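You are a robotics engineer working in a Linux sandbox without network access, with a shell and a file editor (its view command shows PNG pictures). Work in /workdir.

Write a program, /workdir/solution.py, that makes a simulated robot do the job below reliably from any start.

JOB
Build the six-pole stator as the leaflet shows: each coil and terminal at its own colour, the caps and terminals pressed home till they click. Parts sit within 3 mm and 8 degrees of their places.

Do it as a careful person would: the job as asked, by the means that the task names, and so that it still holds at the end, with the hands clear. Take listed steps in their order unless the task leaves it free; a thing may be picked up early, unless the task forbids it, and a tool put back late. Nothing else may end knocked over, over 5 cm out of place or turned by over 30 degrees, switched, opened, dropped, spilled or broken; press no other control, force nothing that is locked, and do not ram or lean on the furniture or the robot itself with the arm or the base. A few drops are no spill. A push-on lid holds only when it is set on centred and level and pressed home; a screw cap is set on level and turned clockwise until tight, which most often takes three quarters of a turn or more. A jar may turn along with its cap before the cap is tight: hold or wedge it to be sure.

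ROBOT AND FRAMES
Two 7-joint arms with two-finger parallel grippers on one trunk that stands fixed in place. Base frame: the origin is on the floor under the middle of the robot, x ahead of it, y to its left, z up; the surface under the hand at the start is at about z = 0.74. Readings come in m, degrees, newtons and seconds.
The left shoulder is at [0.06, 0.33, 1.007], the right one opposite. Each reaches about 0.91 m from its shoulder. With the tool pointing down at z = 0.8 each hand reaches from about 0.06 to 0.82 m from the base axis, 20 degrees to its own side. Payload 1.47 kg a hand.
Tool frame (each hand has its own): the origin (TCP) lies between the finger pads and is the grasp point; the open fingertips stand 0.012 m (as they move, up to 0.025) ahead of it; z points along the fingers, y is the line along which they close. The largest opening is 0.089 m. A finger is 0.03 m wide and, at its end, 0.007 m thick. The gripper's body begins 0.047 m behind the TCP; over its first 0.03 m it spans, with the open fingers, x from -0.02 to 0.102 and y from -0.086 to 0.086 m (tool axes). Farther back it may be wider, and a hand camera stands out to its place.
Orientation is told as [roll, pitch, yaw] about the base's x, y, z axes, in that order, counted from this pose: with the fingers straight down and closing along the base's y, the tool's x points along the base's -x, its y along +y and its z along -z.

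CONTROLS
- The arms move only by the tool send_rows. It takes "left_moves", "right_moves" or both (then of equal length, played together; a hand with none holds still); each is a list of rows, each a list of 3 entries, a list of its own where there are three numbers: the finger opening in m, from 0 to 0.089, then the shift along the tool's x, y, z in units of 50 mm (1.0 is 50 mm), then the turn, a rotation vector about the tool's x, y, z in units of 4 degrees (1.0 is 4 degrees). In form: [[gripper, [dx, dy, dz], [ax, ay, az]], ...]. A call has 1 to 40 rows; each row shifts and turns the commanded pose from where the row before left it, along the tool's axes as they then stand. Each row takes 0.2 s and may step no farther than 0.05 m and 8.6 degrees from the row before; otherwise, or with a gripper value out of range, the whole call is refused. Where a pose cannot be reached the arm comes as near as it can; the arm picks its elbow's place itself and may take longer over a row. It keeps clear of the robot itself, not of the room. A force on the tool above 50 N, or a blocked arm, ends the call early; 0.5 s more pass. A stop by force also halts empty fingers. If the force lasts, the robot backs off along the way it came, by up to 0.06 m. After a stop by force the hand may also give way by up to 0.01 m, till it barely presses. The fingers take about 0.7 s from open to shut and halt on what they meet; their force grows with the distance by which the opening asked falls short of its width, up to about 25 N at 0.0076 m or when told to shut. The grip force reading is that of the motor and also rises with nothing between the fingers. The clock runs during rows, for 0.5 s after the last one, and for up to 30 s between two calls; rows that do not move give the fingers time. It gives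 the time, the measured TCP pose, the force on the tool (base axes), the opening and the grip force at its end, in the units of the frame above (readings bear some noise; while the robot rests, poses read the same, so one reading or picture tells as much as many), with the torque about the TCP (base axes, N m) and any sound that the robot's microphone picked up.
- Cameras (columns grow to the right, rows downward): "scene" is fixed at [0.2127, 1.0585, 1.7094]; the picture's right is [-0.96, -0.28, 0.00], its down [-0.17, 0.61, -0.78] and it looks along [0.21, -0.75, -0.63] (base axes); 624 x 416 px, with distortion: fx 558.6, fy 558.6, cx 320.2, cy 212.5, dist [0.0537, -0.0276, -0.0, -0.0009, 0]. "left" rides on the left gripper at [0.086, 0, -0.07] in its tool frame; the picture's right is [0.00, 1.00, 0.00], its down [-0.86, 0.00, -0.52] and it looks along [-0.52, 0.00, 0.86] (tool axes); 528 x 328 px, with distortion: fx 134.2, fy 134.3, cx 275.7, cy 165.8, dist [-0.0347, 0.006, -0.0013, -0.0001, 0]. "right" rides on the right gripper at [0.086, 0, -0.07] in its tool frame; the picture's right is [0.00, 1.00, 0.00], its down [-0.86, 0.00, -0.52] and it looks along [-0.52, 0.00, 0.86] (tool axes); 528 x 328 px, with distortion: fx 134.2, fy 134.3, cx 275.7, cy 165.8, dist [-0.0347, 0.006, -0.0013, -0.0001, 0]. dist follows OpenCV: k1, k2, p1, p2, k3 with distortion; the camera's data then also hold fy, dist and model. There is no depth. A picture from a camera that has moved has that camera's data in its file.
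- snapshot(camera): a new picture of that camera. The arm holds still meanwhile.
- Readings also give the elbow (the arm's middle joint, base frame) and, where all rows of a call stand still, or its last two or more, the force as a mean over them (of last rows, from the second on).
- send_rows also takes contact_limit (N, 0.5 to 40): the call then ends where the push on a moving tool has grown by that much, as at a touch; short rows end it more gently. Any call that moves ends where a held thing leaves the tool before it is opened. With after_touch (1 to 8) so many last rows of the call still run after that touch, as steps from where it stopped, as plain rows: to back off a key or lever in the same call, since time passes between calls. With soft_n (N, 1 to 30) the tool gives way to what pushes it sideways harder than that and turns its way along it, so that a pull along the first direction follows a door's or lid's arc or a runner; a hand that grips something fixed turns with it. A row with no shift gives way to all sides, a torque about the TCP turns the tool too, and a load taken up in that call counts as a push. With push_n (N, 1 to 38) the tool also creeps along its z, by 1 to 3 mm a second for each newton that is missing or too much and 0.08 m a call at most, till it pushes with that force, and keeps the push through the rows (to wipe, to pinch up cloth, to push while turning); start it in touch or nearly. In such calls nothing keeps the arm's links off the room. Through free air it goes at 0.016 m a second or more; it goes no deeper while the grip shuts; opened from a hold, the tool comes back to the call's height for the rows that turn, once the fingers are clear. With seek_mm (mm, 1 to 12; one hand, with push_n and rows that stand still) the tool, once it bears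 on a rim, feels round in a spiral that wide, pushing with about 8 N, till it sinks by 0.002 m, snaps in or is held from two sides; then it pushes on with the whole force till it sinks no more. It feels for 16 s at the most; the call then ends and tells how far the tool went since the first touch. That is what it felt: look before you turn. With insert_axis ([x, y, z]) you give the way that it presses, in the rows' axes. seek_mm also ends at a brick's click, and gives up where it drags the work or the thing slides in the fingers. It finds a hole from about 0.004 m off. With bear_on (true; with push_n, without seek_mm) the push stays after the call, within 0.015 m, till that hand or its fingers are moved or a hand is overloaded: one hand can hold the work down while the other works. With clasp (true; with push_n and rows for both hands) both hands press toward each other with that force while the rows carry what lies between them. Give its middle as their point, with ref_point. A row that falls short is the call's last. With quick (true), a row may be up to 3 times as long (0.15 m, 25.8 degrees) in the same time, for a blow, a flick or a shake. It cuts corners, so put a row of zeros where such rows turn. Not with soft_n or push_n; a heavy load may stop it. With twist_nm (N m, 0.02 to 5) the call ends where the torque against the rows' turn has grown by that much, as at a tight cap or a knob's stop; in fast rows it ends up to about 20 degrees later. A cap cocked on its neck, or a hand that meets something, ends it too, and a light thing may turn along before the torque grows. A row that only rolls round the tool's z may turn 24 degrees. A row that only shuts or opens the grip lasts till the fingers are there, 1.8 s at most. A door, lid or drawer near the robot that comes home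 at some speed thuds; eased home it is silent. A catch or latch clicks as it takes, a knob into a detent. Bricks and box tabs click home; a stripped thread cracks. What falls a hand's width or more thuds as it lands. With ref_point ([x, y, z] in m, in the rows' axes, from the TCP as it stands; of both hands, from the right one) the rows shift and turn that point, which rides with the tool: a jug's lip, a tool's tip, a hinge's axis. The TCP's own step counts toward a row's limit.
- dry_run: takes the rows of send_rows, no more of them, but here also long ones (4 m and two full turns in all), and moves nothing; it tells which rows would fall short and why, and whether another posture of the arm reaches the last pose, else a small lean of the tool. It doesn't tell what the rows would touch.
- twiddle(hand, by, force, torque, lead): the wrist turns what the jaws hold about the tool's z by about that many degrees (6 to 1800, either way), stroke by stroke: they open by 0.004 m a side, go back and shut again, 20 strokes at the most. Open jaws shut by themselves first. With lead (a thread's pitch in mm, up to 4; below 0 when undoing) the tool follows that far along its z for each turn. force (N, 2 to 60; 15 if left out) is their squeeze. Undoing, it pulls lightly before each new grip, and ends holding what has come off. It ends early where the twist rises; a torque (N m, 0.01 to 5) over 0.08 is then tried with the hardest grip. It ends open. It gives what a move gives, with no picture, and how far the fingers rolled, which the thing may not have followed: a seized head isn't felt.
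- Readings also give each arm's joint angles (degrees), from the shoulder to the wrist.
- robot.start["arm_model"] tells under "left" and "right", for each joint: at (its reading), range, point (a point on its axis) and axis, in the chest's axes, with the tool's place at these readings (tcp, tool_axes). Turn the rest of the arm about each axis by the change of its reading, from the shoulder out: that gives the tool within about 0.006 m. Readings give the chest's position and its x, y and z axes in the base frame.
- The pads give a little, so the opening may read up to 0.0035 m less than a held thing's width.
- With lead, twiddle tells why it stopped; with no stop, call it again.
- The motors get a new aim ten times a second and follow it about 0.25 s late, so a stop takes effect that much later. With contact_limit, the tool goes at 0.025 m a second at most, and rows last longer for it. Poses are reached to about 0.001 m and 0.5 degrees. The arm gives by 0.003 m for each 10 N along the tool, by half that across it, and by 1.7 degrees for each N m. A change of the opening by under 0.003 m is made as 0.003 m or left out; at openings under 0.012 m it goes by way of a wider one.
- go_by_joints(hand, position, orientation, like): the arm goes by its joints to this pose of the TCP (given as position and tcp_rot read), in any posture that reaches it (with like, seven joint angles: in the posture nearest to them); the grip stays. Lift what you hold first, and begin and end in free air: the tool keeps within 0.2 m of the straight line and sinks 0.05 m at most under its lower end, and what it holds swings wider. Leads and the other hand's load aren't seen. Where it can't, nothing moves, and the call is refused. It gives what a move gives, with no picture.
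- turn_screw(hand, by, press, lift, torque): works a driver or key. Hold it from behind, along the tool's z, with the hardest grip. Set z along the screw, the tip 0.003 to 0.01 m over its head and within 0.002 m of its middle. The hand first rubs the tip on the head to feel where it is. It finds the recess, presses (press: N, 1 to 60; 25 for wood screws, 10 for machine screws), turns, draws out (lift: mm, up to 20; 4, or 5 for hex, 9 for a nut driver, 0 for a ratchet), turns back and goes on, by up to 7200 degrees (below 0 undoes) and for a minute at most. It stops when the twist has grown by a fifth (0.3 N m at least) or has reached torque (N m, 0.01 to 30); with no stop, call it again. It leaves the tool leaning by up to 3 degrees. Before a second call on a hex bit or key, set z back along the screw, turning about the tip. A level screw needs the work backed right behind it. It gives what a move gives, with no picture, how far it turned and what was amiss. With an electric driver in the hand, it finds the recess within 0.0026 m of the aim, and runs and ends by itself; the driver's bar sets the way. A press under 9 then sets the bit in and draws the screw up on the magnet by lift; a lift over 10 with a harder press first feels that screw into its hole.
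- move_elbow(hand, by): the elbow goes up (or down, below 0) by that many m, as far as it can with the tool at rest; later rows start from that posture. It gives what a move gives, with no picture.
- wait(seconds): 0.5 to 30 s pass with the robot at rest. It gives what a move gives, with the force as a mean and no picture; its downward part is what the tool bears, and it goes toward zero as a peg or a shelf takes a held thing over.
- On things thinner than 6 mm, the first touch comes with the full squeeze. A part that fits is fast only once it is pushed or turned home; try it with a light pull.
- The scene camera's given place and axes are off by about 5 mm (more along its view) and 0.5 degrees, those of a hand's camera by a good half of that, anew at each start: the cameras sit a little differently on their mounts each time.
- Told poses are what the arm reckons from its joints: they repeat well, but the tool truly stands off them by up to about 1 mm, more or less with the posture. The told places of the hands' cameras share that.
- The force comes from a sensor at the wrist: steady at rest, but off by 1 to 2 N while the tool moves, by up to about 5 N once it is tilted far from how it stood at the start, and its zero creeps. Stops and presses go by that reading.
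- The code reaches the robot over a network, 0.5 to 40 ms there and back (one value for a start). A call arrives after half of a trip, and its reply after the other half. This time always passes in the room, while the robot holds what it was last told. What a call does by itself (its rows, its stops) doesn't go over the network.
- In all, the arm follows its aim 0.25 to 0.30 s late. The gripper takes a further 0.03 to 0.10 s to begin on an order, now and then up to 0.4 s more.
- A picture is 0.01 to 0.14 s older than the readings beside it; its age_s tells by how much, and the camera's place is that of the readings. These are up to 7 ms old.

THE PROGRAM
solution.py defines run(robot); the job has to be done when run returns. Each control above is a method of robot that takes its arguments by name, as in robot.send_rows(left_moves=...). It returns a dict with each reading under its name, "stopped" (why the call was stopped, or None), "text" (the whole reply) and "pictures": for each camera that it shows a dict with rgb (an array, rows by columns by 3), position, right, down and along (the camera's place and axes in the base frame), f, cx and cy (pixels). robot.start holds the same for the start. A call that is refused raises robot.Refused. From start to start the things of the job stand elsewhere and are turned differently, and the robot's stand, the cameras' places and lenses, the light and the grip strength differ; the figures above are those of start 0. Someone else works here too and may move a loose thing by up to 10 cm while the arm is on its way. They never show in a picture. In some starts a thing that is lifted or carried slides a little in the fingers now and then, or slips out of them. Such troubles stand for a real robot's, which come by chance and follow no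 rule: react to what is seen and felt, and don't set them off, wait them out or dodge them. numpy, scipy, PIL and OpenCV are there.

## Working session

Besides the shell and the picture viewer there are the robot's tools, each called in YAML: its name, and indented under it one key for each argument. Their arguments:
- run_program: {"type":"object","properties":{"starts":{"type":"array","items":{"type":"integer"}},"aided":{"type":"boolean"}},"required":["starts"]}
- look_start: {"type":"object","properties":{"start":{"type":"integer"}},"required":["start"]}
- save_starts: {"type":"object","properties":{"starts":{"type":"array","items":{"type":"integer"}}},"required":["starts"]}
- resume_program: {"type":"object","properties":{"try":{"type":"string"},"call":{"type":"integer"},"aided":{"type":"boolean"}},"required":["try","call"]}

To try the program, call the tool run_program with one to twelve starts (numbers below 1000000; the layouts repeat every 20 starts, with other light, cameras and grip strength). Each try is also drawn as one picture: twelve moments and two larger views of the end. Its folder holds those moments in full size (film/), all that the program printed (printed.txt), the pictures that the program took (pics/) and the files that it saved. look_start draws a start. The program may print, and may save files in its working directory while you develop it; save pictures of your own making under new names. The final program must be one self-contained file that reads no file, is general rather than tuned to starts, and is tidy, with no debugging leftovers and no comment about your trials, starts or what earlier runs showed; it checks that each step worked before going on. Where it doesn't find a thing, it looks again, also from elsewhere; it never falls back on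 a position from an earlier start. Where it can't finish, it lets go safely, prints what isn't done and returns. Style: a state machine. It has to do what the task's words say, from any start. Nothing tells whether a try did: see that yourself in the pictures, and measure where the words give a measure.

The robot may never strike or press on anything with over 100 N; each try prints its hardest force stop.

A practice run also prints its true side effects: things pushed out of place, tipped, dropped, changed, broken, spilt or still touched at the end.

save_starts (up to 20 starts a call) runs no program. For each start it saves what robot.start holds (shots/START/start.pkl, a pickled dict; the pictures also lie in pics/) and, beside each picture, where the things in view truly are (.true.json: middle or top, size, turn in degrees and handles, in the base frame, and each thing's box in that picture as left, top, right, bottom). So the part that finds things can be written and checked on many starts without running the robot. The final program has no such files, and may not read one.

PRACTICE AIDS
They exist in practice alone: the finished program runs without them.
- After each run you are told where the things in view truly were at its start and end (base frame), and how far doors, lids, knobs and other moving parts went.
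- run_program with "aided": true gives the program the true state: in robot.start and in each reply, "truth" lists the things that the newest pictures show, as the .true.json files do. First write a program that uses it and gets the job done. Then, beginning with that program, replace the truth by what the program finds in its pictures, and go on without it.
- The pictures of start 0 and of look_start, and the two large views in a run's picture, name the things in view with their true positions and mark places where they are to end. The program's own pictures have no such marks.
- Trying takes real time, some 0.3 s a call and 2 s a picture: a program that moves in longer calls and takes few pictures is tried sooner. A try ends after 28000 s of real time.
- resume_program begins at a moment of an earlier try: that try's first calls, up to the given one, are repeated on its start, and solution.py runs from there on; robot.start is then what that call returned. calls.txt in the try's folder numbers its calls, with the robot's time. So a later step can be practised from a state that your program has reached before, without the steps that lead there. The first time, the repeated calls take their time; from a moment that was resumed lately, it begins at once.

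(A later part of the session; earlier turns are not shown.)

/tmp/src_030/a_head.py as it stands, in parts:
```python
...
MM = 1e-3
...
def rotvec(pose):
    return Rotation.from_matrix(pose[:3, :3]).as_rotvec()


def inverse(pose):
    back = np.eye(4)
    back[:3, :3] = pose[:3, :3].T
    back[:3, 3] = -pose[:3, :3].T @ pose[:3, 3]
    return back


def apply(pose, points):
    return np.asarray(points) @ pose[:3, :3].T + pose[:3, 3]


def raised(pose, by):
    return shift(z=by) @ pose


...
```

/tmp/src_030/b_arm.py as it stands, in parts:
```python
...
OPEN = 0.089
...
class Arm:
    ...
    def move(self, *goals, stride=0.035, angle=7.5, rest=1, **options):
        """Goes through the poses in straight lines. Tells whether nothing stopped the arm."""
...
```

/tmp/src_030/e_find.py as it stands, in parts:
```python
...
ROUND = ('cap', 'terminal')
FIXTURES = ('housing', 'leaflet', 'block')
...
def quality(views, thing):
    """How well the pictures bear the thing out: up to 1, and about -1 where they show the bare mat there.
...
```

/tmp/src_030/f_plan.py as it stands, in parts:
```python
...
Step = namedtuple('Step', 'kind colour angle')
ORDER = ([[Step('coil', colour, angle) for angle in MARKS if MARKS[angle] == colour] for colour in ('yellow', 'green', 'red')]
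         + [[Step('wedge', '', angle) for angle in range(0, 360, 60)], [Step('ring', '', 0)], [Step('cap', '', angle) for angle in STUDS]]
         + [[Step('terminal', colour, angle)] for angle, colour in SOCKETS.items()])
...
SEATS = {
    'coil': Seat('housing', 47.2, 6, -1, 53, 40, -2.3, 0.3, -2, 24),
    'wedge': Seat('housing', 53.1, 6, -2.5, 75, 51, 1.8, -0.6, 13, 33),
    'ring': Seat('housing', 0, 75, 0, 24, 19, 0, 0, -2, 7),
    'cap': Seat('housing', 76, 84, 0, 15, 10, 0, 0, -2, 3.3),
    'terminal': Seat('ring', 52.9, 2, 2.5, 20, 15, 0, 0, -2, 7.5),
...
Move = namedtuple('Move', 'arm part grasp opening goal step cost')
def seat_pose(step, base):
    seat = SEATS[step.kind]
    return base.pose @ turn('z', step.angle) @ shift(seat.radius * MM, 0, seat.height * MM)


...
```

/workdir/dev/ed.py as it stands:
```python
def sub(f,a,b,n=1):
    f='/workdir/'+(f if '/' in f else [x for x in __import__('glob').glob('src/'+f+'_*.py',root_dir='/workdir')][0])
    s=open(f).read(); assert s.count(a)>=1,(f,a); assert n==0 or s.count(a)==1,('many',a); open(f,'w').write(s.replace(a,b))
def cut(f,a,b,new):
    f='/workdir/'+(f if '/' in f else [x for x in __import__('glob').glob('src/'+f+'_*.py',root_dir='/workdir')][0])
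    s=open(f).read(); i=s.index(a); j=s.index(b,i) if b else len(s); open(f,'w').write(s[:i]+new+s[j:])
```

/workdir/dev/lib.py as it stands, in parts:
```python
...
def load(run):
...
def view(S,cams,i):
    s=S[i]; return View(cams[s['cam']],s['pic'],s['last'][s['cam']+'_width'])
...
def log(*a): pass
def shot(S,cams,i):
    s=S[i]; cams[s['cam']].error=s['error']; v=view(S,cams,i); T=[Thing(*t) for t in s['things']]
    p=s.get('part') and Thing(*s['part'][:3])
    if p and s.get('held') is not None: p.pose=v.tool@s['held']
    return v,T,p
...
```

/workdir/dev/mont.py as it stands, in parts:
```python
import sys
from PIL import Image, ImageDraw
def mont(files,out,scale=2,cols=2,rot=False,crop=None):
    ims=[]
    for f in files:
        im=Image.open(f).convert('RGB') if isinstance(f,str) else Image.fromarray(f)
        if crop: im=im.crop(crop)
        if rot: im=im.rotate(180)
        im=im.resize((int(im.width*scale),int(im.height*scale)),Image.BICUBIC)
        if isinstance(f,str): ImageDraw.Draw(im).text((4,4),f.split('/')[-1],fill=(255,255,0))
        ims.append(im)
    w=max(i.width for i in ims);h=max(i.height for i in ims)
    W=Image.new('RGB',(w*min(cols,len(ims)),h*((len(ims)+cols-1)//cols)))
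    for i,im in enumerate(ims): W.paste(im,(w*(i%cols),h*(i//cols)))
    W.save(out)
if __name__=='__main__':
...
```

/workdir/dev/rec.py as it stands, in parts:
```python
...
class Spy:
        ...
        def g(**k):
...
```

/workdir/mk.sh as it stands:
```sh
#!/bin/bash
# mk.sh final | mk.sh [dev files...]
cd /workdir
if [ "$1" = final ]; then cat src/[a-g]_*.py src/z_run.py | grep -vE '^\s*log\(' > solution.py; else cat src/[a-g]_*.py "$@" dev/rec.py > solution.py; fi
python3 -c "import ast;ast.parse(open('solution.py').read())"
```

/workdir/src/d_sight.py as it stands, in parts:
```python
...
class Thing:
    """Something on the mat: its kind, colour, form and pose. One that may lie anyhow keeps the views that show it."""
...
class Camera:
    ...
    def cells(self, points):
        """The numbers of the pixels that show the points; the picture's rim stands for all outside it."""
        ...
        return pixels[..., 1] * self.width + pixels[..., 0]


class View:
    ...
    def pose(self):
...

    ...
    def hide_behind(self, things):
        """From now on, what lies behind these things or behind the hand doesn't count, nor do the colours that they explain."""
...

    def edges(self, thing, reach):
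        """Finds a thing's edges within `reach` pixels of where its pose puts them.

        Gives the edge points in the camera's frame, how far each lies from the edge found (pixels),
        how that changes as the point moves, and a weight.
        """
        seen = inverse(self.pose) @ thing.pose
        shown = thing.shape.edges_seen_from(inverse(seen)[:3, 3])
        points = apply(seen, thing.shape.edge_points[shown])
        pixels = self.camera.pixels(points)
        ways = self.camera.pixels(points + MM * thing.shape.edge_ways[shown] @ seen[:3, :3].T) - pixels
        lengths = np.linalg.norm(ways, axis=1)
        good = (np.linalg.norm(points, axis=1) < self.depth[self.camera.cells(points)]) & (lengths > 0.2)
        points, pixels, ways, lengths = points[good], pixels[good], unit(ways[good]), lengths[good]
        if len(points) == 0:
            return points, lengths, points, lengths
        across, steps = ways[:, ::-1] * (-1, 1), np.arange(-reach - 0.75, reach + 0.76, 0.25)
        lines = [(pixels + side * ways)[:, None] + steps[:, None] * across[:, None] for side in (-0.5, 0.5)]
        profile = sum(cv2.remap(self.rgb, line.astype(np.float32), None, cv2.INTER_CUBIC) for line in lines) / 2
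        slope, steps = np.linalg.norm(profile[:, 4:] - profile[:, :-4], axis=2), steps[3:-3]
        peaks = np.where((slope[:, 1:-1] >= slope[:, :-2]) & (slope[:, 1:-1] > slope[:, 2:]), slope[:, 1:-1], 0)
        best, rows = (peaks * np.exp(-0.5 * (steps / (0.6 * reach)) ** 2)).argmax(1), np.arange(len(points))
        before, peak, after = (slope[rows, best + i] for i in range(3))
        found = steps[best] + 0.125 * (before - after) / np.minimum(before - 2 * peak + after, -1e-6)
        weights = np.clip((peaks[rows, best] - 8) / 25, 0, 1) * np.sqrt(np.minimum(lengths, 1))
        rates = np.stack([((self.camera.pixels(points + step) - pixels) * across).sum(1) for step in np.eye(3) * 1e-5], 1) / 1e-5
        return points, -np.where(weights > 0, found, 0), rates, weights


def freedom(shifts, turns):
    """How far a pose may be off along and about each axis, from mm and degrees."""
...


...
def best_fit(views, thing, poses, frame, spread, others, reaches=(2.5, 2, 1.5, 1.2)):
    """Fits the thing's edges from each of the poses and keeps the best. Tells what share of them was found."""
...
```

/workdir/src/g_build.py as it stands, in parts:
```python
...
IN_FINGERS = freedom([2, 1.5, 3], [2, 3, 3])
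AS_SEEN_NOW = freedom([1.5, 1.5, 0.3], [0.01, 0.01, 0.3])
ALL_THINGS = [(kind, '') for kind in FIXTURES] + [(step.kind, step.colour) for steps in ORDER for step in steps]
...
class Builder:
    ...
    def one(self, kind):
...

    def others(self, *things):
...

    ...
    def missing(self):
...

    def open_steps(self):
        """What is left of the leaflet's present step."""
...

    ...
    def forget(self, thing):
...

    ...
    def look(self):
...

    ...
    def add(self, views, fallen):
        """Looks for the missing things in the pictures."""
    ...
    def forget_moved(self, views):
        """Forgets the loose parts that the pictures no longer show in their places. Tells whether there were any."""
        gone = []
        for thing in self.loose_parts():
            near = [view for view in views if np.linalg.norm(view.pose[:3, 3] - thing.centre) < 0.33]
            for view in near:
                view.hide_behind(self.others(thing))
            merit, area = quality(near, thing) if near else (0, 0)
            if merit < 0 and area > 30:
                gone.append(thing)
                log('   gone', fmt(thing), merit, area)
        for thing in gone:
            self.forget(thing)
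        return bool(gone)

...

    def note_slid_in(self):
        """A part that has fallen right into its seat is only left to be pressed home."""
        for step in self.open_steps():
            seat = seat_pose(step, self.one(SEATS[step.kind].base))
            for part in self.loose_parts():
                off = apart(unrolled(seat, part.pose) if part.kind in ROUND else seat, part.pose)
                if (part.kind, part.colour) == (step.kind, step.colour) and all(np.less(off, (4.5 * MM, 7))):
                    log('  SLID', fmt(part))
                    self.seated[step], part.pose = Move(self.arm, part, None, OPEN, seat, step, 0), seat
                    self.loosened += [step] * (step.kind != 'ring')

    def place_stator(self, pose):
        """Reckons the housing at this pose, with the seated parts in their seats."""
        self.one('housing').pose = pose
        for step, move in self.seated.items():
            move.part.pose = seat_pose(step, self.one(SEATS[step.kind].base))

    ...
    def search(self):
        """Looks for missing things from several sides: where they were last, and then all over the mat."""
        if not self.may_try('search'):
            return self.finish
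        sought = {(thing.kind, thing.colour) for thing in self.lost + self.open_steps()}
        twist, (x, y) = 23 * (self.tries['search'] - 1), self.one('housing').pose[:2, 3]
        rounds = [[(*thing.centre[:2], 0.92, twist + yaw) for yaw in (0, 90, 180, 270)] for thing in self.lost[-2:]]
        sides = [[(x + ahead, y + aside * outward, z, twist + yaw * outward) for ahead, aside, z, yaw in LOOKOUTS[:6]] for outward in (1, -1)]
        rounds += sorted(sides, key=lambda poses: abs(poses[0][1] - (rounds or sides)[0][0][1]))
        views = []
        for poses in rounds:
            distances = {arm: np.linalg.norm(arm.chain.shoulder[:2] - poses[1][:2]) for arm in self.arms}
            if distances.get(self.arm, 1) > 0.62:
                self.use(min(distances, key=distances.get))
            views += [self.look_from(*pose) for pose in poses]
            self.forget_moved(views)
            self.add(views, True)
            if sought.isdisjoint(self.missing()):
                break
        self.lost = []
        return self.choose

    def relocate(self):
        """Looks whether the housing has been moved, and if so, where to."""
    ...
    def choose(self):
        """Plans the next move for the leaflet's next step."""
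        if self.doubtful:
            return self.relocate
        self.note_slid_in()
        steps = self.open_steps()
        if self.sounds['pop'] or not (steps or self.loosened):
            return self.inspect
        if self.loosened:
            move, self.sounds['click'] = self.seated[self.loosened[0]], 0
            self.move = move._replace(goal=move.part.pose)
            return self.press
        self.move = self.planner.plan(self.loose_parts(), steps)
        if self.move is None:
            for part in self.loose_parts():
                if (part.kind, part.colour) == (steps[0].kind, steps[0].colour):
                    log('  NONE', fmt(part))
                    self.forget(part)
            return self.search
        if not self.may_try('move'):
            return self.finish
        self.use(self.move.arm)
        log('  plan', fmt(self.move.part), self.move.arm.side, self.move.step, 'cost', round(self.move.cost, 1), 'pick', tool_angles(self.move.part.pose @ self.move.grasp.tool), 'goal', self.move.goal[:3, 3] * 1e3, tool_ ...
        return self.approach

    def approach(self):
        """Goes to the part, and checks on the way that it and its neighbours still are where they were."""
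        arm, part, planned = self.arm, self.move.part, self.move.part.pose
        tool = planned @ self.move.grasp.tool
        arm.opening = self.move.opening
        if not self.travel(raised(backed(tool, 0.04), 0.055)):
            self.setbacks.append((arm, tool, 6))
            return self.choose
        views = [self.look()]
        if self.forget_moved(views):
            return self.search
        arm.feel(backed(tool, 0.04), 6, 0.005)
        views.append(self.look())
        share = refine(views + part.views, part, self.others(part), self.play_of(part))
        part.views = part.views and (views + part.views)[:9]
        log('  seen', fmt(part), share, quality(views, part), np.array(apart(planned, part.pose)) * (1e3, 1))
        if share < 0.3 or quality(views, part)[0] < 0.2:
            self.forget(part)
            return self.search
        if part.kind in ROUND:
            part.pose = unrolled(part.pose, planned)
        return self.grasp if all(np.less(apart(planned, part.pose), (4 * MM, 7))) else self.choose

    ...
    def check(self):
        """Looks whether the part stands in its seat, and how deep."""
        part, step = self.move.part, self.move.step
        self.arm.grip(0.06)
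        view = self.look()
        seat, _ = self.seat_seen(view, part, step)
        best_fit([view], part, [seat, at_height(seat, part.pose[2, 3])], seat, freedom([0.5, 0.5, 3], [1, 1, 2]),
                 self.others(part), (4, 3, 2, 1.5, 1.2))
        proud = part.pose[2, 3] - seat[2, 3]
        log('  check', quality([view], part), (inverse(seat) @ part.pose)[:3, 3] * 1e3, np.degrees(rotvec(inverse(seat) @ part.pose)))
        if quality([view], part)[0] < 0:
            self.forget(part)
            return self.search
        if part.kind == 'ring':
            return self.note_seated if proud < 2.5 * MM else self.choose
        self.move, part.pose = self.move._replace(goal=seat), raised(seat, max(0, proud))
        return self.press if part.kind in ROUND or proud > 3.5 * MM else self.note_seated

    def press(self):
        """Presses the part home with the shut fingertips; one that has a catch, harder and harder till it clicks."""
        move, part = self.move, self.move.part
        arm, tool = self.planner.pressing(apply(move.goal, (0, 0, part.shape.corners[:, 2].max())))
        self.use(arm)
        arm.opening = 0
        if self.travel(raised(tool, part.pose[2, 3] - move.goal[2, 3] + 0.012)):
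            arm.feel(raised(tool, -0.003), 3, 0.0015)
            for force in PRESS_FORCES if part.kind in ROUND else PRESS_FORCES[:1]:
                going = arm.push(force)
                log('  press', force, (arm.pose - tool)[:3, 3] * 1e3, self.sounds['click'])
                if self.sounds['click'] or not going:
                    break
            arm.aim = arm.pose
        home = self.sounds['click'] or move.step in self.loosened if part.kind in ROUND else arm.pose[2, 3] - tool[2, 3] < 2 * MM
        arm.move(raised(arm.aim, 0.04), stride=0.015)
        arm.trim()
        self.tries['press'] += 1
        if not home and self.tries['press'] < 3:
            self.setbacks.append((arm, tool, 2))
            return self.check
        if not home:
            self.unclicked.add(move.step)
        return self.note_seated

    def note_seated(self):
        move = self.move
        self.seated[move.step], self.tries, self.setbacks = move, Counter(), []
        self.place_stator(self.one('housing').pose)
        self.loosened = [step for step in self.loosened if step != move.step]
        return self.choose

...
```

```bash
cd /workdir; cat src/f_plan.py
```

```text
# ------------------------------------------------------------------ planning

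Step = namedtuple('Step', 'kind colour angle')
ORDER = ([[Step('coil', colour, angle) for angle in MARKS if MARKS[angle] == colour] for colour in ('yellow', 'green', 'red')]
         + [[Step('wedge', '', angle) for angle in range(0, 360, 60)], [Step('ring', '', 0)], [Step('cap', '', angle) for angle in STUDS]]
         + [[Step('terminal', colour, angle)] for angle, colour in SOCKETS.items()])

# In mm. A part's seat lies at `radius` and `height` on its `base`, and the hand needs `room` there. From `hover`
# above the seat the part is lowered to `mouth`, `wide` further outward, where the way in is widest. It then
# moves to `snug` outward and goes on down to `lowest`. It has gone in once it is less than `inside` above its seat.
Seat = namedtuple('Seat', 'base radius height room hover mouth wide snug lowest inside')
SEATS = {
    'coil': Seat('housing', 47.2, 6, -1, 53, 40, -2.3, 0.3, -2, 24),
    'wedge': Seat('housing', 53.1, 6, -2.5, 75, 51, 1.8, -0.6, 13, 33),
    'ring': Seat('housing', 0, 75, 0, 24, 19, 0, 0, -2, 7),
    'cap': Seat('housing', 76, 84, 0, 15, 10, 0, 0, -2, 3.3),
    'terminal': Seat('ring', 52.9, 2, 2.5, 20, 15, 0, 0, -2, 7.5),
}

STEEPEST = 66

# The tool's pose in the part's frame, the width between the pads, and how unwelcome the grasp is.
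Grasp = namedtuple('Grasp', 'tool width cost')
# One transfer: to the seat of `step`, or without a step to a place on the mat.
Move = namedtuple('Move', 'arm part grasp opening goal step cost')


def seat_pose(step, base):
    seat = SEATS[step.kind]
    return base.pose @ turn('z', step.angle) @ shift(seat.radius * MM, 0, seat.height * MM)


def lean_of(tool):
    return np.degrees(np.arccos(np.clip(-tool[2, 2], -1, 1)))


def pinches(point, azimuth, width, bite, leans=(), cost=0):
    """Grasps around a point (mm) that close across the part: from its top, and leaning by the given angles.

    The fingertips reach `bite` past the point. They may also take it with a corner of their pads.
    """
    angles = sorted({lean * s for lean in leans for s in (1, -1)} - {0})
    holds = [(0, 0, bite)] + [(0, aside, bite) for aside in (10.8, -10.8) if 0 in leans]
    holds += [(lean, aside, 4.2 if aside else bite) for lean in angles for aside in (0, 10.8, -10.8)]
    frame = shift(*np.array(point) * MM) @ turn('z', azimuth)
    return [Grasp(frame @ turn('y', lean) @ DOWN @ shift(aside * MM, 0, reach * MM - tip_ahead(width * MM)),
                  width * MM, cost + abs(lean) / 20 + (0.3 if lean else 2) * bool(aside)) for lean, aside, reach in holds]


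def end_pinches(part, height, widths):
    """Grasps that close along a lying part, in its line or level. `widths`: by the angle to its axis, seen from above."""
    azimuth, tilt = heading(part.pose[2, :2]), np.degrees(np.arccos(np.clip(part.pose[2, 2], -1, 1)))
    frames = [shift(z=height * MM) @ turn('z', azimuth) @ turn('y', angle) @ DOWN
              for angle in ((90, tilt) if 4 < abs(tilt - 90) < 25 else (90,))]
    holds = [(0, aside) for aside in (0, 6, -6, 10.5, -10.5)] + list(itertools.product((20, -20, 40, -40), (10.5, -10.5)))
    return [Grasp(frame @ turn('z', side + skew) @ turn('y', lean) @ shift(aside * MM, 0, 4.6 * MM - tip_ahead(width * MM)),
                  width * MM, 5 + (abs(aside) + abs(lean)) / 20 + 2 * bool(skew))
            for frame in frames for skew, width in widths.items() for side in (90, -90) for lean, aside in holds]


def bites(grasp, points):
    """Whether the pads reach past the widest place between them, so that the part isn't squeezed out."""
    local = apply(inverse(grasp.tool), points)
    across = local[(np.abs(local[:, 0]) < 0.014) & (local[:, 2] < tip_ahead(grasp.width) - 2 * MM), 1]
    return len(across) > 0 and np.ptp(across) > grasp.width - 1.2 * MM


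def grasps_for(part):
    """The ways to take a part as it lies. Azimuth 180 puts the hand's camera on the part's +x side."""
    kind, upright = part.kind, is_upright(part.pose)
    level, leans = heading(part.pose[2, :2]), (0, 15, 30, 45, 60, 90, 105, 120, 135, 150, 180)
    azimuths = range(0, 360, 30) if abs(part.pose[2, 2]) > 0.96 else (level, level + 180)
    if kind == 'ring':
        angles = (56, -56, 30, -30, 82, -82) if upright else (56, -56, 30, -30, 82, -82, 135, -135)
        return [grasp for angle in angles for side in (90, -90) for grasp in pinches(
            (*turned((50.7, 0), angle), 5), angle + side, 21, 4, (15,) if upright else leans[:4], abs(abs(angle) - 56) / 50)]
    if kind == 'cap':
        across = [grasp for azimuth in azimuths for grasp in pinches((0, 0, 9 if part.pose[2, 2] > -0.5 else 6), azimuth, 15, 5.5, leans)]
        return across + end_pinches(part, 7.5, {0: 15, 30: 20.5, -30: 20.5, 60: 20.5, -60: 20.5})
    if kind == 'terminal':
        across = [grasp for azimuth in azimuths for grasp in pinches((0, 0, 25), azimuth, 14, 9 if upright else 5, leans)]
        return across + end_pinches(part, 18.5, {0: 37, 25: 36, -25: 36}) + end_pinches(part, 22, {60: 22, -60: 22})
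    if upright:
        faces = {'coil': ((180, 20, 0), (0, 20, 0.6), (90, 16, 1.5), (270, 16, 1.5)),
                 'wedge': ((180, 8, 0), (0, 8, 0.3), (90, 14, 1.5), (270, 14, 1.5))}[kind]
        point, bite = ((0, 0, 62), 6) if kind == 'coil' else ((1, 0, 61), 4)
        return [grasp for azimuth, width, cost in faces for grasp in pinches(point, azimuth, width, bite, (15, 30, 45), cost)]
    grasps, points = end_pinches(part, 34, {0: 68}), part.shape.points / MM
    for height, cost in {'coil': ((30, 1), (42, 1.5), (16, 2), (63, 4)), 'wedge': ((62, 1), (65, 1.5), (42, 3), (12, 3))}[kind]:
        for azimuth in (level, level + 180, 0, 90, 180, 270):
            across = turned(points[np.abs(points[:, 2] - height) < 6, :2], -azimuth)[:, 1]
            middle = turned((0, (across.min() + across.max()) / 2), azimuth)
            skew = abs(np.sin(np.radians(2 * azimuth)))
            grasps += pinches((*middle, height), azimuth, np.ptp(across), 5, leans, cost + skew)
    return [grasp for grasp in grasps if bites(grasp, part.shape.points)]


def points_of(things):
    return np.concatenate([np.zeros((0, 3))] + [apply(thing.pose, thing.shape.points[::2]) for thing in things])


def clearance(tool, opening, points):
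    """How far the hand stays from the points."""
    local = apply(inverse(tool), points)
    local = local[(local[:, 2] < 0.035) & (np.abs(local[:, 0]) < 0.12) & (np.abs(local[:, 1]) < 0.1)]
    return hand_shape(round(opening / MM)).gap(local).min() if len(local) else 1.0


def backed(tool, by):
    return tool @ shift(z=-by)


class Planner:
    """Chooses arm, grasp and goal for a part, clear of the other things. `setbacks`: (arm, pose, cost) of what went wrong."""

    def __init__(self, arms, things, mat, working, setbacks):
        self.arms, self.things, self.mat, self.working, self.setbacks = arms, things, mat, working, setbacks
        self.leaflets = [thing for thing in things if thing.kind == 'leaflet']

    def one(self, kind):
        return next(thing for thing in self.things if thing.kind == kind)

    def off_leaflet(self, tool, corners, margin=0.012):
        return all(leaflet.shape.gap(apply(inverse(leaflet.pose) @ tool, corners)).min() > margin for leaflet in self.leaflets)

    def room(self, tool, opening, points):
        """The hand's clearance; below zero where it meets the table or the leaflet."""
        corners = hand_shape(round(opening / MM)).corners
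        if apply(tool, corners)[:, 2].min() < TABLE + MM or not self.off_leaflet(tool, corners):
            return -1.0
        return clearance(tool, opening, points)

    def strain(self, arm, tool):
        """How awkward it is for the arm to work at this pose and to rise from it; infinite if it can't."""
        chain, wrist = arm.chain, wrist_of(tool)
        if any(np.linalg.norm((wrist - other.chain.shoulder)[:2]) < (0.18 if other is arm else 0.3) for other in self.arms):
            return np.inf
        joints, away = chain.solve(tool), backed(tool, 0.04)
        above = raised(away, max(0.06, TABLE + 0.16 - away[2, 3]))
        higher = [None] if joints is None else [chain.follow(joints, pose) for pose in (away, above)]
        if any(posture is None or not chain.allows(posture) for posture in higher):
            return np.inf
        stretch = max(0, 55 - np.degrees(min(posture[3] for posture in higher))) / 15
        crossing = 12 * max(0, -chain.outward * min(wrist[1], tool[1, 3], key=lambda y: chain.outward * y) - 0.1)
        failures = sum(cost for failed, pose, cost in self.setbacks if failed is arm and all(np.less(apart(pose, tool), (0.02, 20))))
        return abs(np.degrees(joints[2])) / 30 + stretch + crossing + failures

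    def takings(self, part, grasp, points):
        """For each arm that can take the part so: the opening to come down with, and the cost."""
        tool = part.pose @ grasp.tool
        if clearance(grasp.tool, grasp.width + 2 * MM, part.shape.points) < 0:
            return []
        for play, cost in ((14 * MM, 0), (7 * MM, 0.7)):
            room = min(self.room(pose, grasp.width + play, points) for pose in (tool, backed(tool, 0.02), backed(tool, 0.04)))
            if room > 1.5 * MM:
                cost += max(0, 6 - room / MM) / 3
                costs = {arm: cost + self.strain(arm, tool) + 0.7 * (arm is not self.working) for arm in self.arms}
                return [(arm, grasp.width + play, cost) for arm, cost in costs.items() if cost < np.inf]
        return []

    def moves(self, part, goals, limit=30):
        """Yields the best move of the part to each goal, cheapest first. Goals are (pose, step, cost)."""
        points = points_of([thing for thing in self.things if thing is not part])
        grasps, options = grasps_for(part), []
        for g, grasp in enumerate(grasps):
            lean = lean_of(part.pose @ grasp.tool)
            for n, (goal, step, cost) in enumerate(goals if lean < STEEPEST else []):
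                ends = np.array([lean, lean_of(goal @ grasp.tool)])
                if ends[1] < STEEPEST and not (step and grasp.cost > 0.7 and part.kind in ('coil', 'wedge')):
                    options.append((cost + grasp.cost + ends @ ends / 40 ** 2, g, n))
        takings, ready, given = {}, [], set()
        for cost, g, n in sorted(option for option in options if option[0] < limit) + [(limit, None, None)]:
            while ready and ready[0][0] < cost + 0.05:
                *_, goal, move = heapq.heappop(ready)
                if goal not in given:
                    given.add(goal)
                    yield move
            if g is None or n in given:
                continue
            if g not in takings:
                takings[g] = self.takings(part, grasps[g], points)
            (goal, step, _), grasp = goals[n], grasps[g]
            tool = raised(goal, max(2, SEATS[part.kind].lowest) * MM if step else 0) @ grasp.tool
            room = self.room(tool, grasp.width + (4 if step else 10) * MM, points) / MM if takings[g] else -np.inf
            if room > (SEATS[part.kind].room if step else 4):
                cost += max(0, 6 - room) / 2 if part.kind in ROUND else 0
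                for arm, opening, taking in takings[g]:
                    total = cost + taking + self.strain(arm, tool)
                    heapq.heappush(ready, (total, g, arm.side, n, Move(arm, part, grasp, opening, goal, step, total)))

    def seats_for(self, steps):
        azimuths = range(0, 360, 15 if steps[0].kind == 'terminal' else 30) if steps[0].kind in ROUND else (0,)
        return [(seat_pose(step, self.one(SEATS[step.kind].base)) @ turn('z', azimuth), step, 0) for step in steps for azimuth in azimuths]

    def free_spots(self, part):
        """Places on the mat with much room around them, not far from the part and the housing."""
        points = points_of([thing for thing in self.things if thing is not part])[::3, :2]
        lows, highs = np.maximum(self.mat[0] + 0.07, (0.3, -0.5)), np.minimum(self.mat[1] - 0.07, (0.7, 0.5))
        grid = np.stack(np.meshgrid(*(np.arange(low, high, 0.02) for low, high in zip(lows, highs))), -1).reshape(-1, 2)
        room = spatial.cKDTree(points).query(grid)[0] - part.shape.radius
        far = sum(np.linalg.norm(grid - thing.centre[:2], axis=1) for thing in (part, self.one('housing')))
        far += 4 * np.maximum(0, np.min([np.linalg.norm(grid - arm.chain.shoulder[:2], axis=1) for arm in self.arms], axis=0) - 0.52)
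        spots = []
        for i in np.argsort(0.08 * far - np.minimum(room, 0.06)):
            if room[i] > 0.008 and all(np.linalg.norm(grid[i] - spot) > 0.09 for spot in spots) and self.on_open_mat(grid[i]):
                spots.append(grid[i])
        return spots[:6]

    def on_open_mat(self, spot):
        return self.off_leaflet(np.eye(4), np.array([[*spot, TABLE + MM]]), 0.05)

    def rests(self, part, attitudes):
        """Goals on free spots of the mat: in the part's usual attitude, and in the given ones."""
        goals, spots = [], self.free_spots(part)
        for attitude, cost in [(LOOKS[part.kind].usual[0], 0)] + [(attitude, 4) for attitude in attitudes]:
            rest = resting(part.shape, attitude)
            rest = shift(*-apply(rest, part.shape.centre)[:2]) @ rest
            if part.kind in ROUND and abs(rest[2, 2]) < 0.5 and abs(part.pose[2, 2]) < 0.96:
                rest = rest @ turn('z', 180 - heading(part.pose[2, :2]))
            goals += [(shift(*spot) @ roll @ rest, None, cost + 0.4 * rank)
                      for rank, spot in enumerate(spots) for roll in rolls(*range(0, 360, 30))]
        return goals

    def way(self, part, seats, stops):
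        """The first move on the part's way to a seat with so many stops on the mat, at the whole way's cost; or None."""
        if not stops:
            return next(self.moves(part, seats, 12), None) if is_square(part.pose) else None
        ways, attitudes = [], LOOKS[part.kind].fallen if stops > 1 else [LYING] if part.kind == 'cap' else []
        for move in itertools.islice(self.moves(part, self.rests(part, attitudes)), 40 if stops == 1 else 12):
            then = Planner(self.arms, [thing for thing in self.things if thing is not part], self.mat, move.arm, self.setbacks)
            onward = then.way(Thing(part.kind, part.colour, move.goal), seats, stops - 1)
            ways += [move._replace(cost=move.cost + onward.cost)] if onward else []
            if len(ways) >= (10 if stops == 1 else 1):
                break
        return min(ways, key=lambda move: move.cost, default=None)

    def clearing(self, thing, loose, reach):
        """A move that takes a loose part from within reach of the thing to farther away, or None."""
        def distance(place):
            return np.linalg.norm((place - thing.centre)[:2])
        for part in sorted(loose, key=lambda part: distance(part.centre)):
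            if part is not thing and distance(part.centre) < reach:
                goals = self.rests(part, LOOKS[part.kind].fallen)
                goals = [goal for goal in goals if distance(apply(goal[0], part.shape.centre)) > reach + 0.02]
                if move := next(self.moves(part, goals), None):
                    return move
        return None

    def tipping(self, part):
        """For an upturned cap: a move that sets it down aslant, so that it falls on its side, or else one to the open mat."""
        tilts = (120, 180) if part.kind == 'cap' and part.pose[2, 2] < -0.9 else ()
        return next((move for tilt in tilts for move in self.moves(part, self.rests(part, [turn('y', tilt)]))), None)

    def plan(self, loose, steps):
        """The next move toward one of the steps, or None. What lies on the housing comes off it first."""
        housing, seats = self.one('housing'), self.seats_for(steps)
        parts = [part for part in loose if (part.kind, part.colour) == (steps[0].kind, steps[0].colour)]
        parts.sort(key=lambda part: np.linalg.norm(part.centre - housing.centre))
        move = self.clearing(housing, loose, 0.085)
        for stops in range(3):
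            ways = [] if move else [way for part in parts if (way := self.way(part, seats, stops))]
            move = move or min(ways, key=lambda way: round(2 * way.cost), default=None)
        for part in parts:
            move = move or self.tipping(part) or self.clearing(part, loose, 0.11)
        return move

    def pressing(self, point):
        """The arm and the pose that put the shut fingertips on a point from above."""
        points, options = points_of(self.things), []
        for lean, azimuth in itertools.product((0, 12), range(0, 360, 30)):
            tool = shift(*point) @ turn('z', azimuth) @ turn('x', lean) @ DOWN @ shift(z=-tip_ahead(0))
            room = self.room(tool, 0, points[np.linalg.norm(points[:, :2] - point[:2], axis=1) > 9 * MM])
            options += [(lean / 4 + self.strain(arm, tool) + max(0, 3 - room / MM) / 2 + 3 * (arm is not self.working)
                         + apart(arm.aim, tool)[1] / 300, arm, tool) for arm in self.arms]
        return min(options, key=lambda option: option[0])[1:]

    def within_reach(self, arm, tool):
        """The pose, drawn toward easy reach and away from the leaflet as far as need be."""
        corners = hand_shape(round(OPEN / MM)).corners
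        home = arm.chain.shoulder[:2] * (1, 0.5) + (0.34, 0)
        for share in np.linspace(0, 1, 21):
            pose = shift(*(home - tool[:2, 3]) * share) @ tool
            if self.off_leaflet(pose, corners, 0.025) and arm.chain.solve(pose) is not None:
                return pose
        return pose

    def ground_under(self, points, margin):
        """The height of the highest thing within the margin of each point."""
        def cells(places):
            return tuple(np.clip((places[..., :2] + (0, 0.75)) // 0.005, 0, 299).astype(int).T)
        tops, heights = points_of([thing for thing in self.things if thing.kind != 'leaflet']), np.full((300, 300), TABLE)
        np.maximum.at(heights, cells(tops), tops[:, 2])
        size = 2 * round(margin / 0.005) + 1
        return cv2.dilate(heights, cv2.getStructuringElement(cv2.MORPH_ELLIPSE, (size, size)))[cells(points)].T

    def lifted(self, path, body, loaded):
        """The path at a safe height. A load goes low where it can, so that it wouldn't fall far."""
        points = np.array([apply(pose, body) for pose in path])
        ground = self.ground_under(points, 0.025) if loaded else np.maximum(self.ground_under(points, 0.06), TABLE + 0.07)
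        needs = np.array([pose[2, 3] for pose in path]) + (ground + 0.016 - points[..., 2]).max(1)
        lowest = np.linspace(path[0][2, 3], path[-1][2, 3], len(path))
        lowest[1:-1] *= not loaded
        needs = np.maximum(ndimage.maximum_filter1d(needs, 3), lowest)
        heights = np.minimum(np.maximum.accumulate(needs), np.maximum.accumulate(needs[::-1])[::-1])
        return [at_height(pose, height) for pose, height in zip(path, heights)]

    def route(self, arm, goal, load=None):
        """Poses that lead the hand over all things to the goal. `load`: the corners of what it holds."""
        hand = hand_shape(round(max(arm.opening, arm.width) / MM))
        body = np.concatenate([hand.corners, hand.points] + ([] if load is None else [load]))
        joints, shares = arm.chain.solve(goal), np.linspace(0, 1, 13)
        turns = [between(arm.aim, goal, share) if joints is None or share in (0, 1)
                 else arm.chain.forward(arm.joints + (joints - arm.joints) * share)[0] for share in shares]
        for pull in (0, 0.05, 0.1, 0.16, 0.24, 0.32):
            ends = [wrist_of(pose) - (min(pull, max(0, pose[0, 3] - 0.35)), 0, 0) for pose in (arm.aim, goal)]
            path = [arm.aim] + [shift(*ends[0] + (ends[1] - ends[0]) * share - wrist_of(pose)) @ pose
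                                for share, pose in zip(shares, turns)] + [goal]
            path = [arm.aim] + [pose for a, b in zip(path, path[1:]) for pose in steps_to(a, b, 0.03, 7.5)]
            path = self.lifted(path, body, load is not None)
            if all(self.off_leaflet(pose, body, 0.01) for pose in path[2:-2]):
                break
        return path + [goal]
```

```bash
cd /workdir; cp -r src /tmp/src_032; cat > /tmp/e1.py <<'EOF'
exec(open('/workdir/dev/ed.py').read())
sub('d','''    def edges(self, thing, reach):''','''    def share_shown(self, thing):
        """How much of the side that the thing turns to the camera is in the picture and not hidden."""
        seen = inverse(self.pose) @ thing.pose
        points = apply(seen, thing.shape.points)
        points = points[(points * (thing.shape.normals @ seen[:3, :3].T)).sum(1) < 0]
        return np.mean(np.linalg.norm(points, axis=1) < self.depth[self.camera.cells(points)])

    def edges(self, thing, reach):''')
sub('g','''            for view in near:
                view.hide_behind(self.others(thing))
            merit''','''            for view in near:
                view.hide_behind(self.others(thing))
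            near = [view for view in near if view.share_shown(thing) > 0.5]
            merit''')
cut('g','    def note_slid_in(self):','    def place_stator(','''    def slid_in(self, views):
        """Whether a missing part has fallen right into its seat. Then that is taken as the present move."""
        for step in self.open_steps():
            if (step.kind, step.colour) in self.missing():
                seat = seat_pose(step, self.one(SEATS[step.kind].base))
                part = Thing(step.kind, step.colour, seat)
                share = best_fit(views, part, [seat, raised(seat, 2 * MM)], seat, IN_SEAT, self.things)
                log('  slid?', step, share, quality(views, part))
                if share > 0.4 and quality(views, part)[0] > 0.2:
                    self.things, self.move = [*self.things, part], Move(self.arm, part, None, OPEN, seat, step, 0)
                    return True
        return False

''')
sub('g','''AS_SEEN_NOW =''','''IN_SEAT = freedom([0.7, 0.7, 2], [1, 1, 2])
AS_SEEN_NOW =''')
sub('g','''            self.forget_moved(views)
            self.add(views, True)
            if sought.isdisjoint(self.missing()):
                break
        self.lost = []
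        return self.choose
''','''            self.forget_moved(views)
            slid_in = self.slid_in(views)
            self.add(views, True)
            if slid_in or sought.isdisjoint(self.missing()):
                break
        self.lost = []
        return self.judge if slid_in else self.choose
''')
sub('g','''        self.note_slid_in()
''','')
sub('g','''            move, self.sounds['click'] = self.seated[self.loosened[0]], 0
''','''            move = self.seated[self.loosened[0]]
''')
sub('g','''        views = [self.look()]
        if self.forget_moved(views):
''','''        views, wary = [self.look()], self.tries['search'] < 4
        if wary and self.forget_moved(views):
''')
sub('g','''        if share < 0.3 or quality(views, part)[0] < 0.2:
            self.forget(part)
''','''        if quality(views, part)[0] < (0.1 if wary else -0.1) or (wary and share < 0.25):
            self.setbacks.append((arm, tool, 1))
            self.forget(part)
''')
cut('g','''        proud = part.pose[2, 3] - seat[2, 3]
''','    def press(self):','''        log('  check', quality([view], part), (inverse(seat) @ part.pose)[:3, 3] * 1e3, np.degrees(rotvec(inverse(seat) @ part.pose)))
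        if quality([view], part)[0] < 0:
            self.forget(part)
            return self.search
        self.move = self.move._replace(goal=seat)
        return self.judge

    def judge(self):
        """Decides what a part that stands in its seat still needs."""
        part, seat = self.move.part, self.move.goal
        proud = part.pose[2, 3] - seat[2, 3]
        if part.kind == 'ring':
            return self.note_seated if proud < 2.5 * MM else self.choose
        part.pose = raised(seat, max(0, proud))
        return self.press if part.kind in ROUND or proud > 3.5 * MM else self.note_seated

''')
sub('g','''        self.seated[move.step], self.tries, self.setbacks = move, Counter(), []
''','''        self.seated[move.step], self.tries, self.setbacks, self.sounds['click'] = move, Counter(), [], 0
''')
EOF
python3 /tmp/e1.py; ./mk.sh; cat dev/lib.py; cat /tmp/t63.py | head -40
```

```text
import sys,pickle,json,time,glob,os
sys.path.insert(0,'/workdir/dev')
from mont import mont
for f in sorted(glob.glob('/workdir/src/[a-y]_*.py')): exec(compile(open(f).read(),f,'exec'))
np.set_printoptions(precision=2,suppress=True,linewidth=190)
Thing.__str__=lambda self: f'{self.colour} {self.kind}'.strip()
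def load(run):
    S=pickle.load(open(f'/workdir/runs/{run}/shots.pkl','rb')); cams={}
    p=f'/workdir/runs/{run}/start.pkl'
    if os.path.exists(p):
        st=pickle.load(open(p,'rb'))
        for h in ('left','right'): cams[h]=Camera(st['pictures'][h],tool_pose(st[h+'_position'],st[h+'_tcp_rot']))
    for s in S:
        h=s['cam']; l=s['last']
        if h not in cams: cams[h]=Camera(s['pic'],tool_pose(l[h+'_position'],l[h+'_tcp_rot']))
    return S,cams
def view(S,cams,i):
    s=S[i]; return View(cams[s['cam']],s['pic'],s['last'][s['cam']+'_width'])
def truths(S):
    out=[]
    for s in S:
        for t in s['truth'] or []:
            n=t['name']; c=np.array(t['centre'])
            if any(np.linalg.norm(c-o[1])<0.004 for o in out): continue
            out.append((t,c))
    T=[]
    for t,c in out:
        n=t['name']; col=n.split('-')[0].split()[0]; P=shift(c[0],c[1],t['foot_top_z'][0])@turn('z',t['yaw'])
        if 'coil' in n: T.append(Thing('coil',col,P@shift(-0.0015)))
        elif 'wedge' in n: T.append(Thing('wedge','',P@shift(0.0011)))
        elif 'ring' in n: T.append(Thing('ring','',P@turn('z',90)))
        elif 'cap' in n: T.append(Thing('cap','',P))
        elif 'terminal' in n and t['size'][2]<0.02: T.append(Thing('terminal',col,P@shift(z=0.007)@turn('y',-90)@shift(z=-0.0185)))
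    return T
def overlay(v,things,scale=3,crop=None,mask=True):
    im=cv2.resize(v.rgb.astype(np.uint8),None,fx=scale,fy=scale,interpolation=cv2.INTER_CUBIC)
    if mask:
        m=cv2.resize(v.covered.reshape(v.rgb.shape[:2]).astype(np.uint8),None,fx=scale,fy=scale,interpolation=cv2.INTER_NEAREST)
        im[(m>0)&(cv2.erode(m,np.ones((3,3)))==0)]=(0,255,255)
    for t in things:
        v.hide_behind([o for o in things if o is not t])
        if hasattr(t.shape,'edge_points'):
            p,miss,r,w=v.edges(t,1.5); uv=v.camera.pixels(p)
        else:
            h=t.shape.hulls[0]; n=len(h)//2; pr=[(i,(i+1)%n) for i in range(n)]+[(i,i+n) for i in range(n)]
            uv=v.camera.pixels(apply(inverse(v.pose)@t.pose,np.concatenate([np.linspace(h[a],h[b],60) for a,b in pr]))); w=np.ones(len(uv)); miss=0*w
        for q,ww,m in zip(uv,w,miss):
            x,y=((q+0.5)*scale-0.5).round().astype(int)
            im[max(y,0):y+1+(scale>3),max(x,0):x+1+(scale>3)]=(0,255,0) if ww>0.1 and abs(m)<0.5 else (255,0,255)
    if crop is not None:
        c=v.camera.pixels(apply(inverse(v.pose),crop[0])); r=crop[1]
        im=cv2.getRectSubPix(im,(2*r*scale,2*r*scale),tuple(float(a) for a in ((c+0.5)*scale).round()))
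    return im[::-1,::-1].copy()
def fmt(t):
    p=t.pose; tilt=np.degrees(np.arccos(np.clip(p[2,2],-1,1)))
    return f'{str(t):16s} {p[0,3]*1e3:7.1f} {p[1,3]*1e3:7.1f} {p[2,3]*1e3-740:5.1f} yaw {heading(p[:3,0]) if tilt<45 else heading(-p[:3,2]):6.1f} tilt {tilt:5.1f}'
def log(*a): pass
def shot(S,cams,i):
    s=S[i]; cams[s['cam']].error=s['error']; v=view(S,cams,i); T=[Thing(*t) for t in s['things']]
    p=s.get('part') and Thing(*s['part'][:3])
    if p and s.get('held') is not None: p.pose=v.tool@s['held']
    return v,T,p
def bright(im,g=.6): return (255*(im/255.)**g).astype(np.uint8)
import re,glob,collections,numpy as np
np.set_printoptions(precision=2,suppress=True,linewidth=200)
D=collections.defaultdict(list)
for f in sorted(glob.glob('/workdir/runs/0[23]*_start*/log.txt')):
    run=f.split('/')[-2]
    if run[:3] not in('020','022','030','031','032'): continue
    kind=None
    for l in open(f):
        l=re.sub(r'np\.float\d+\(([^)]*)\)',r'\1',l)
        m=re.match(r"STATE \w+ \('([a-z ]+)'",l)
        if m: kind=m[1]
        m=re.match(r'  seen ([a-z ]+?) +[-\d].* tilt +(\S+) (\S+) \((\S+), (\S+)\)',l)
        if m:
            k=m[1].split()[-1]+('' if float(m[2])<1 else ' tilted' if abs(float(m[2])-90)>0.05 else ' lying'); D['seen share '+k].append(float(m[3])); D['seen qual '+k].append(float(m[4]))
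        m=re.match(r'  check (?:\S+ )?\((\S+), (\S+)\) \[([^]]*)\]',l)
        if m: D['check qual '+kind.split()[-1]].append(float(m[1])); D['check z '+kind.split()[-1]].append(float(m[3].split()[2]))
        m=re.match(r"  inspect Step\(kind='(\w+)'.*\) \((\S+), ",l)
        if m: D['inspect '+m[1]].append(float(m[2]))
        m=re.match(r'  tight (\S+)',l)
        if m: D['tight'].append(float(m[1]))
        m=re.match(r'  base .* tilt +\S+ (\S+)$',l)
        if m and run[:3]=='032': D['base '+kind.split()[-1]].append(float(m[1]))
for k in sorted(D):
    v=np.sort(D[k]); print(f'{k:28s} n={len(v):4d}',v[:12],'med',round(float(np.median(v)),2),v[-3:])
```

```bash
cd /workdir; cat > /tmp/t65.py <<'EOF'
exec(open('/workdir/dev/lib.py').read())
import collections,re
R=collections.defaultdict(list)
for run in sorted(os.listdir('/workdir/runs')):
    if not run.startswith(('020','022','030','031','032','021')) or run=='032_start211': continue
    try: S,cams=load(run)
    except Exception as e: continue
    for i,s in enumerate(S):
        if s['tag']!='search' or S[i-1]['tag']=='search' or i+4>len(S): continue
        n=0
        while i+n<len(S) and S[i+n]['tag']=='search': n+=1
        T=shot(S,cams,i)[1]; H=[t for t in T if t.kind=='housing'][0]
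        have=Counter((t.kind,t.colour) for t in T); miss=Counter(ALL_THINGS)-have
        ring=Thing('ring','',seat_pose(Step('ring','',0),H))
        for m in sorted({4,min(n,10)}):
          vs=[shot(S,cams,j)[0] for j in range(i,i+m)]
          for steps in ORDER:
            open_=False
            for step in steps:
                sp=seat_pose(step,H if step.kind!='terminal' else ring); g=Thing(step.kind,step.colour,sp)
                if any(t.kind==step.kind and np.linalg.norm(t.centre-g.centre)<0.006 for t in T): continue
                open_=True
                sh=best_fit(vs,g,[sp,raised(sp,0.002)],sp,IN_SEAT,T); q,a=quality(vs,g)
                R[step.kind].append((round(float(sh),2),round(float(q),2),round(float(a)),round(float(g.pose[2,3]-sp[2,3])*1e3,1),run[:3]+'_'+run[9:],i,m,step.angle))
            if open_: break
for k,r in R.items():
    print(k,len(r))
    for x in sorted(r,key=lambda x:-min(x[0]-0.4,(x[1]-0.2)/2))[:11]: print('   ',x)
EOF
time python3 /tmp/t65.py
cat > /tmp/t66.py <<'EOF'
exec(open('/workdir/dev/lib.py').read())
S,cams=load('032_start211')
for i,c in ((34,(0.4656,0.4126,0.774)),(39,(0.4656,0.4126,0.774)),(19,(0.6317,0.2055,0.774))):
    v,T,p=shot(S,cams,i); t=min(T,key=lambda t:np.linalg.norm(t.centre-c)); v.hide_behind([o for o in T if o is not t]); print(i,t,v.share_shown(t),quality([v],t))
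# all first approach views: share shown and quality of the part and neighbours
import collections
D=collections.defaultdict(list)
for run in sorted(os.listdir('/workdir/runs')):
    if not run.startswith(('030',)): continue
    S,cams=load(run)
    for i,s in enumerate(S):
        if s['tag']=='approach' and S[i-1]['tag']!='approach':
            v,T,p=shot(S,cams,i); H=[t for t in T if t.kind=='housing'][0]
            for t in T:
                if t.kind in FIXTURES or np.linalg.norm((t.centre-H.centre)[:2])<0.085 or np.linalg.norm(v.pose[:3,3]-t.centre)>0.33: continue
                v.hide_behind([o for o in T if o is not t]); sh=v.share_shown(t); q,a=quality([v],t)
                if a>30: D[t.kind].append((round(float(q),2),round(float(sh),2),round(float(a)),run[-3:],i))
for k,r in D.items(): print(k,len(r),sorted(r)[:8])
EOF
time python3 /tmp/t66.py
```

```text
terminal 35
    (0.55, 0.45, 710, 0.6, '032_213', 173, 4, 150)
    (0.6, 0.44, 705, 0.9, '032_213', 163, 4, 150)
    (0.54, 0.44, 1404, 0.3, '032_213', 163, 8, 150)
    (0.56, 0.44, 1422, 0.6, '032_213', 173, 8, 150)
    (0.63, 0.43, 672, 0.8, '032_209', 168, 4, 150)
    (0.57, 0.43, 1354, 0.6, '032_209', 168, 8, 150)
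    (0.58, 0.43, 709, 0.7, '032_213', 183, 4, 150)
    (0.56, 0.43, 1412, 0.3, '032_213', 183, 8, 150)
    (0.8, 0.41, 685, 0.5, '032_208', 131, 4, 150)
    (0.47, 0.44, 705, 0.1, '032_209', 178, 4, 150)
    (0.49, 0.29, 686, 0.2, '032_209', 160, 4, 180)
cap 69
    (0.86, 0.84, 547, 1.2, '032_208', 102, 4, -112)
    (0.78, 0.83, 554, 1.4, '032_212', 153, 4, 0)
    (0.81, 0.83, 1000, 1.8, '032_212', 153, 10, 0)
    (0.84, 0.77, 543, 1.3, '032_208', 110, 4, 112)
    (0.69, 0.77, 558, 1.0, '032_213', 102, 4, 112)
    (0.83, 0.69, 435, 0.6, '031_206', 219, 6, 112)
    (0.71, 0.69, 556, 1.1, '031_206', 235, 4, -112)
    (0.81, 0.67, 148, 0.1, '031_206', 219, 4, 112)
    (0.9, 0.66, 81, 0.5, '031_206', 219, 4, -112)
    (0.85, 0.58, 420, 1.2, '031_206', 219, 6, -112)
    (0.62, 0.24, 3, 0.4, '031_207', 122, 4, -112)
wedge 131
    (0.78, 0.88, 758, 0.3, '032_212', 130, 4, 300)
    (0.84, 0.84, 719, 0.4, '032_212', 117, 4, 180)
    (0.8, 0.84, 757, 0.3, '032_213', 63, 4, 120)
    (0.78, 0.84, 754, 0.4, '032_213', 79, 4, 240)
    (0.81, 0.83, 736, 0.2, '032_213', 71, 4, 180)
    (0.75, 0.82, 735, 0.8, '032_212', 99, 4, 0)
    (0.55, 0.88, 771, 0.3, '032_209', 109, 4, 120)
    (0.52, 0.79, 746, -0.0, '032_209', 96, 4, 0)
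    (0.11, 0.95, 808, 1.2, '021_161', 93, 4, 60)
    (0.33, -0.46, 128, -2.2, '022_181', 72, 4, 300)
    (0.39, -0.5, 525, -3.7, '032_212', 99, 4, 240)
coil 93
    (0.69, 0.48, 2357, 0.3, '032_212', 77, 4, 210)
    (0.7, 0.48, 2252, 0.4, '032_212', 83, 4, 210)
    (0.6, 0.37, 2433, 0.3, '032_212', 29, 4, 90)
    (0.55, 0.36, 2330, 0.6, '032_212', 23, 4, 90)
    (0.64, 0.36, 2319, 0.4, '032_212', 35, 4, 90)
    (0.67, 0.36, 2382, 0.4, '032_212', 41, 4, 90)
    (0.48, 0.37, 2355, 0.0, '032_209', 23, 4, 270)
    (0.45, 0.37, 2478, 0.6, '032_209', 29, 4, 270)
    (0.42, 0.49, 2477, 1.0, '032_209', 75, 4, 30)
    (0.33, 0.01, 2449, -0.0, '021_165', 111, 4, 210)
    (0.35, -0.01, 2369, 1.6, '021_165', 91, 4, 210)
ring 13
    (0.96, 0.54, 13338, 0.1, '032_208', 83, 4, 0)
    (0.72, 0.52, 13479, -0.4, '032_209', 132, 4, 0)
    (0.21, -0.58, 14076, 1.9, '021_161', 135, 4, 0)
    (0.19, -0.62, 3712, -2.9, '020_139', 94, 4, 0)
    (0.18, -0.64, 8096, -1.3, '021_160', 119, 4, 0)
    (0.17, -0.64, 3829, -2.2, '022_183', 90, 4, 0)
    (0.17, -0.65, 3565, -3.0, '022_184', 105, 4, 0)
    (0.16, -0.65, 6413, -2.6, '030_201', 82, 4, 0)
    (0.26, -0.66, 10537, -1.4, '021_162', 131, 4, 0)
    (0.18, -0.67, 2914, -3.2, '030_194', 81, 4, 0)
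    (0.17, -0.68, 6590, -2.5, '021_164', 176, 4, 0)
34 red coil 0.19546520719311963 (np.float64(-0.20361393860131513), np.float64(101.77334749168274))
39 red coil 0.24237685691946834 (np.float64(-0.17886989399270412), np.float64(133.27690014139395))
19 wedge 0.3063660477453581 (np.float64(-0.02288611823515211), np.float64(54.24231759773321))
coil 206 [(-0.47, 1.0, 697, '196', 64), (0.04, 0.3, 127, '195', 19), (0.11, 0.51, 267, '197', 19), (0.13, 0.37, 169, '199', 24), (0.21, 0.1, 58, '199', 29), (0.22, 0.45, 233, '197', 19), (0.26, 1.0, 543, '201', 39), (0.29, 0.33, 163, '203', 29)]
wedge 392 [(0.39, 0.73, 172, '197', 34), (0.41, 0.49, 97, '194', 44), (0.52, 0.49, 93, '200', 52), (0.59, 0.35, 56, '203', 44), (0.63, 0.51, 133, '196', 29), (0.64, 0.92, 249, '197', 34), (0.66, 0.28, 55, '195', 54), (0.66, 0.65, 155, '194', 44)]
ring 21 [(0.65, 1.0, 1315, '202', 89), (0.66, 0.51, 600, '194', 49), (0.67, 0.95, 2635, '194', 85), (0.68, 0.96, 2637, '195', 91), (0.72, 0.98, 2757, '199', 79), (0.72, 1.0, 1707, '203', 76), (0.73, 0.97, 2620, '195', 85), (0.75, 0.96, 2631, '200', 92)]
terminal 177 [(0.06, 0.89, 116, '201', 125), (0.09, 1.0, 151, '195', 114), (0.2, 0.88, 77, '201', 112), (0.22, 1.0, 150, '198', 102), (0.23, 0.88, 76, '201', 116), (0.25, 1.0, 150, '195', 122), (0.25, 1.0, 152, '194', 113), (0.26, 1.0, 157, '197', 107)]
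cap 104 [(0.35, 1.0, 61, '193', 99), (0.41, 1.0, 53, '195', 85), (0.42, 1.0, 58, '192', 79), (0.47, 1.0, 48, '197', 74), (0.47, 1.0, 49, '193', 99), (0.47, 1.0, 61, '197', 79), (0.49, 1.0, 52, '201', 79), (0.49, 1.0, 88, '193', 104)]
real	1m9.617s
user	2m2.735s
sys	0m3.162s

real	0m15.538s
user	0m30.060s
sys	0m0.431s
```

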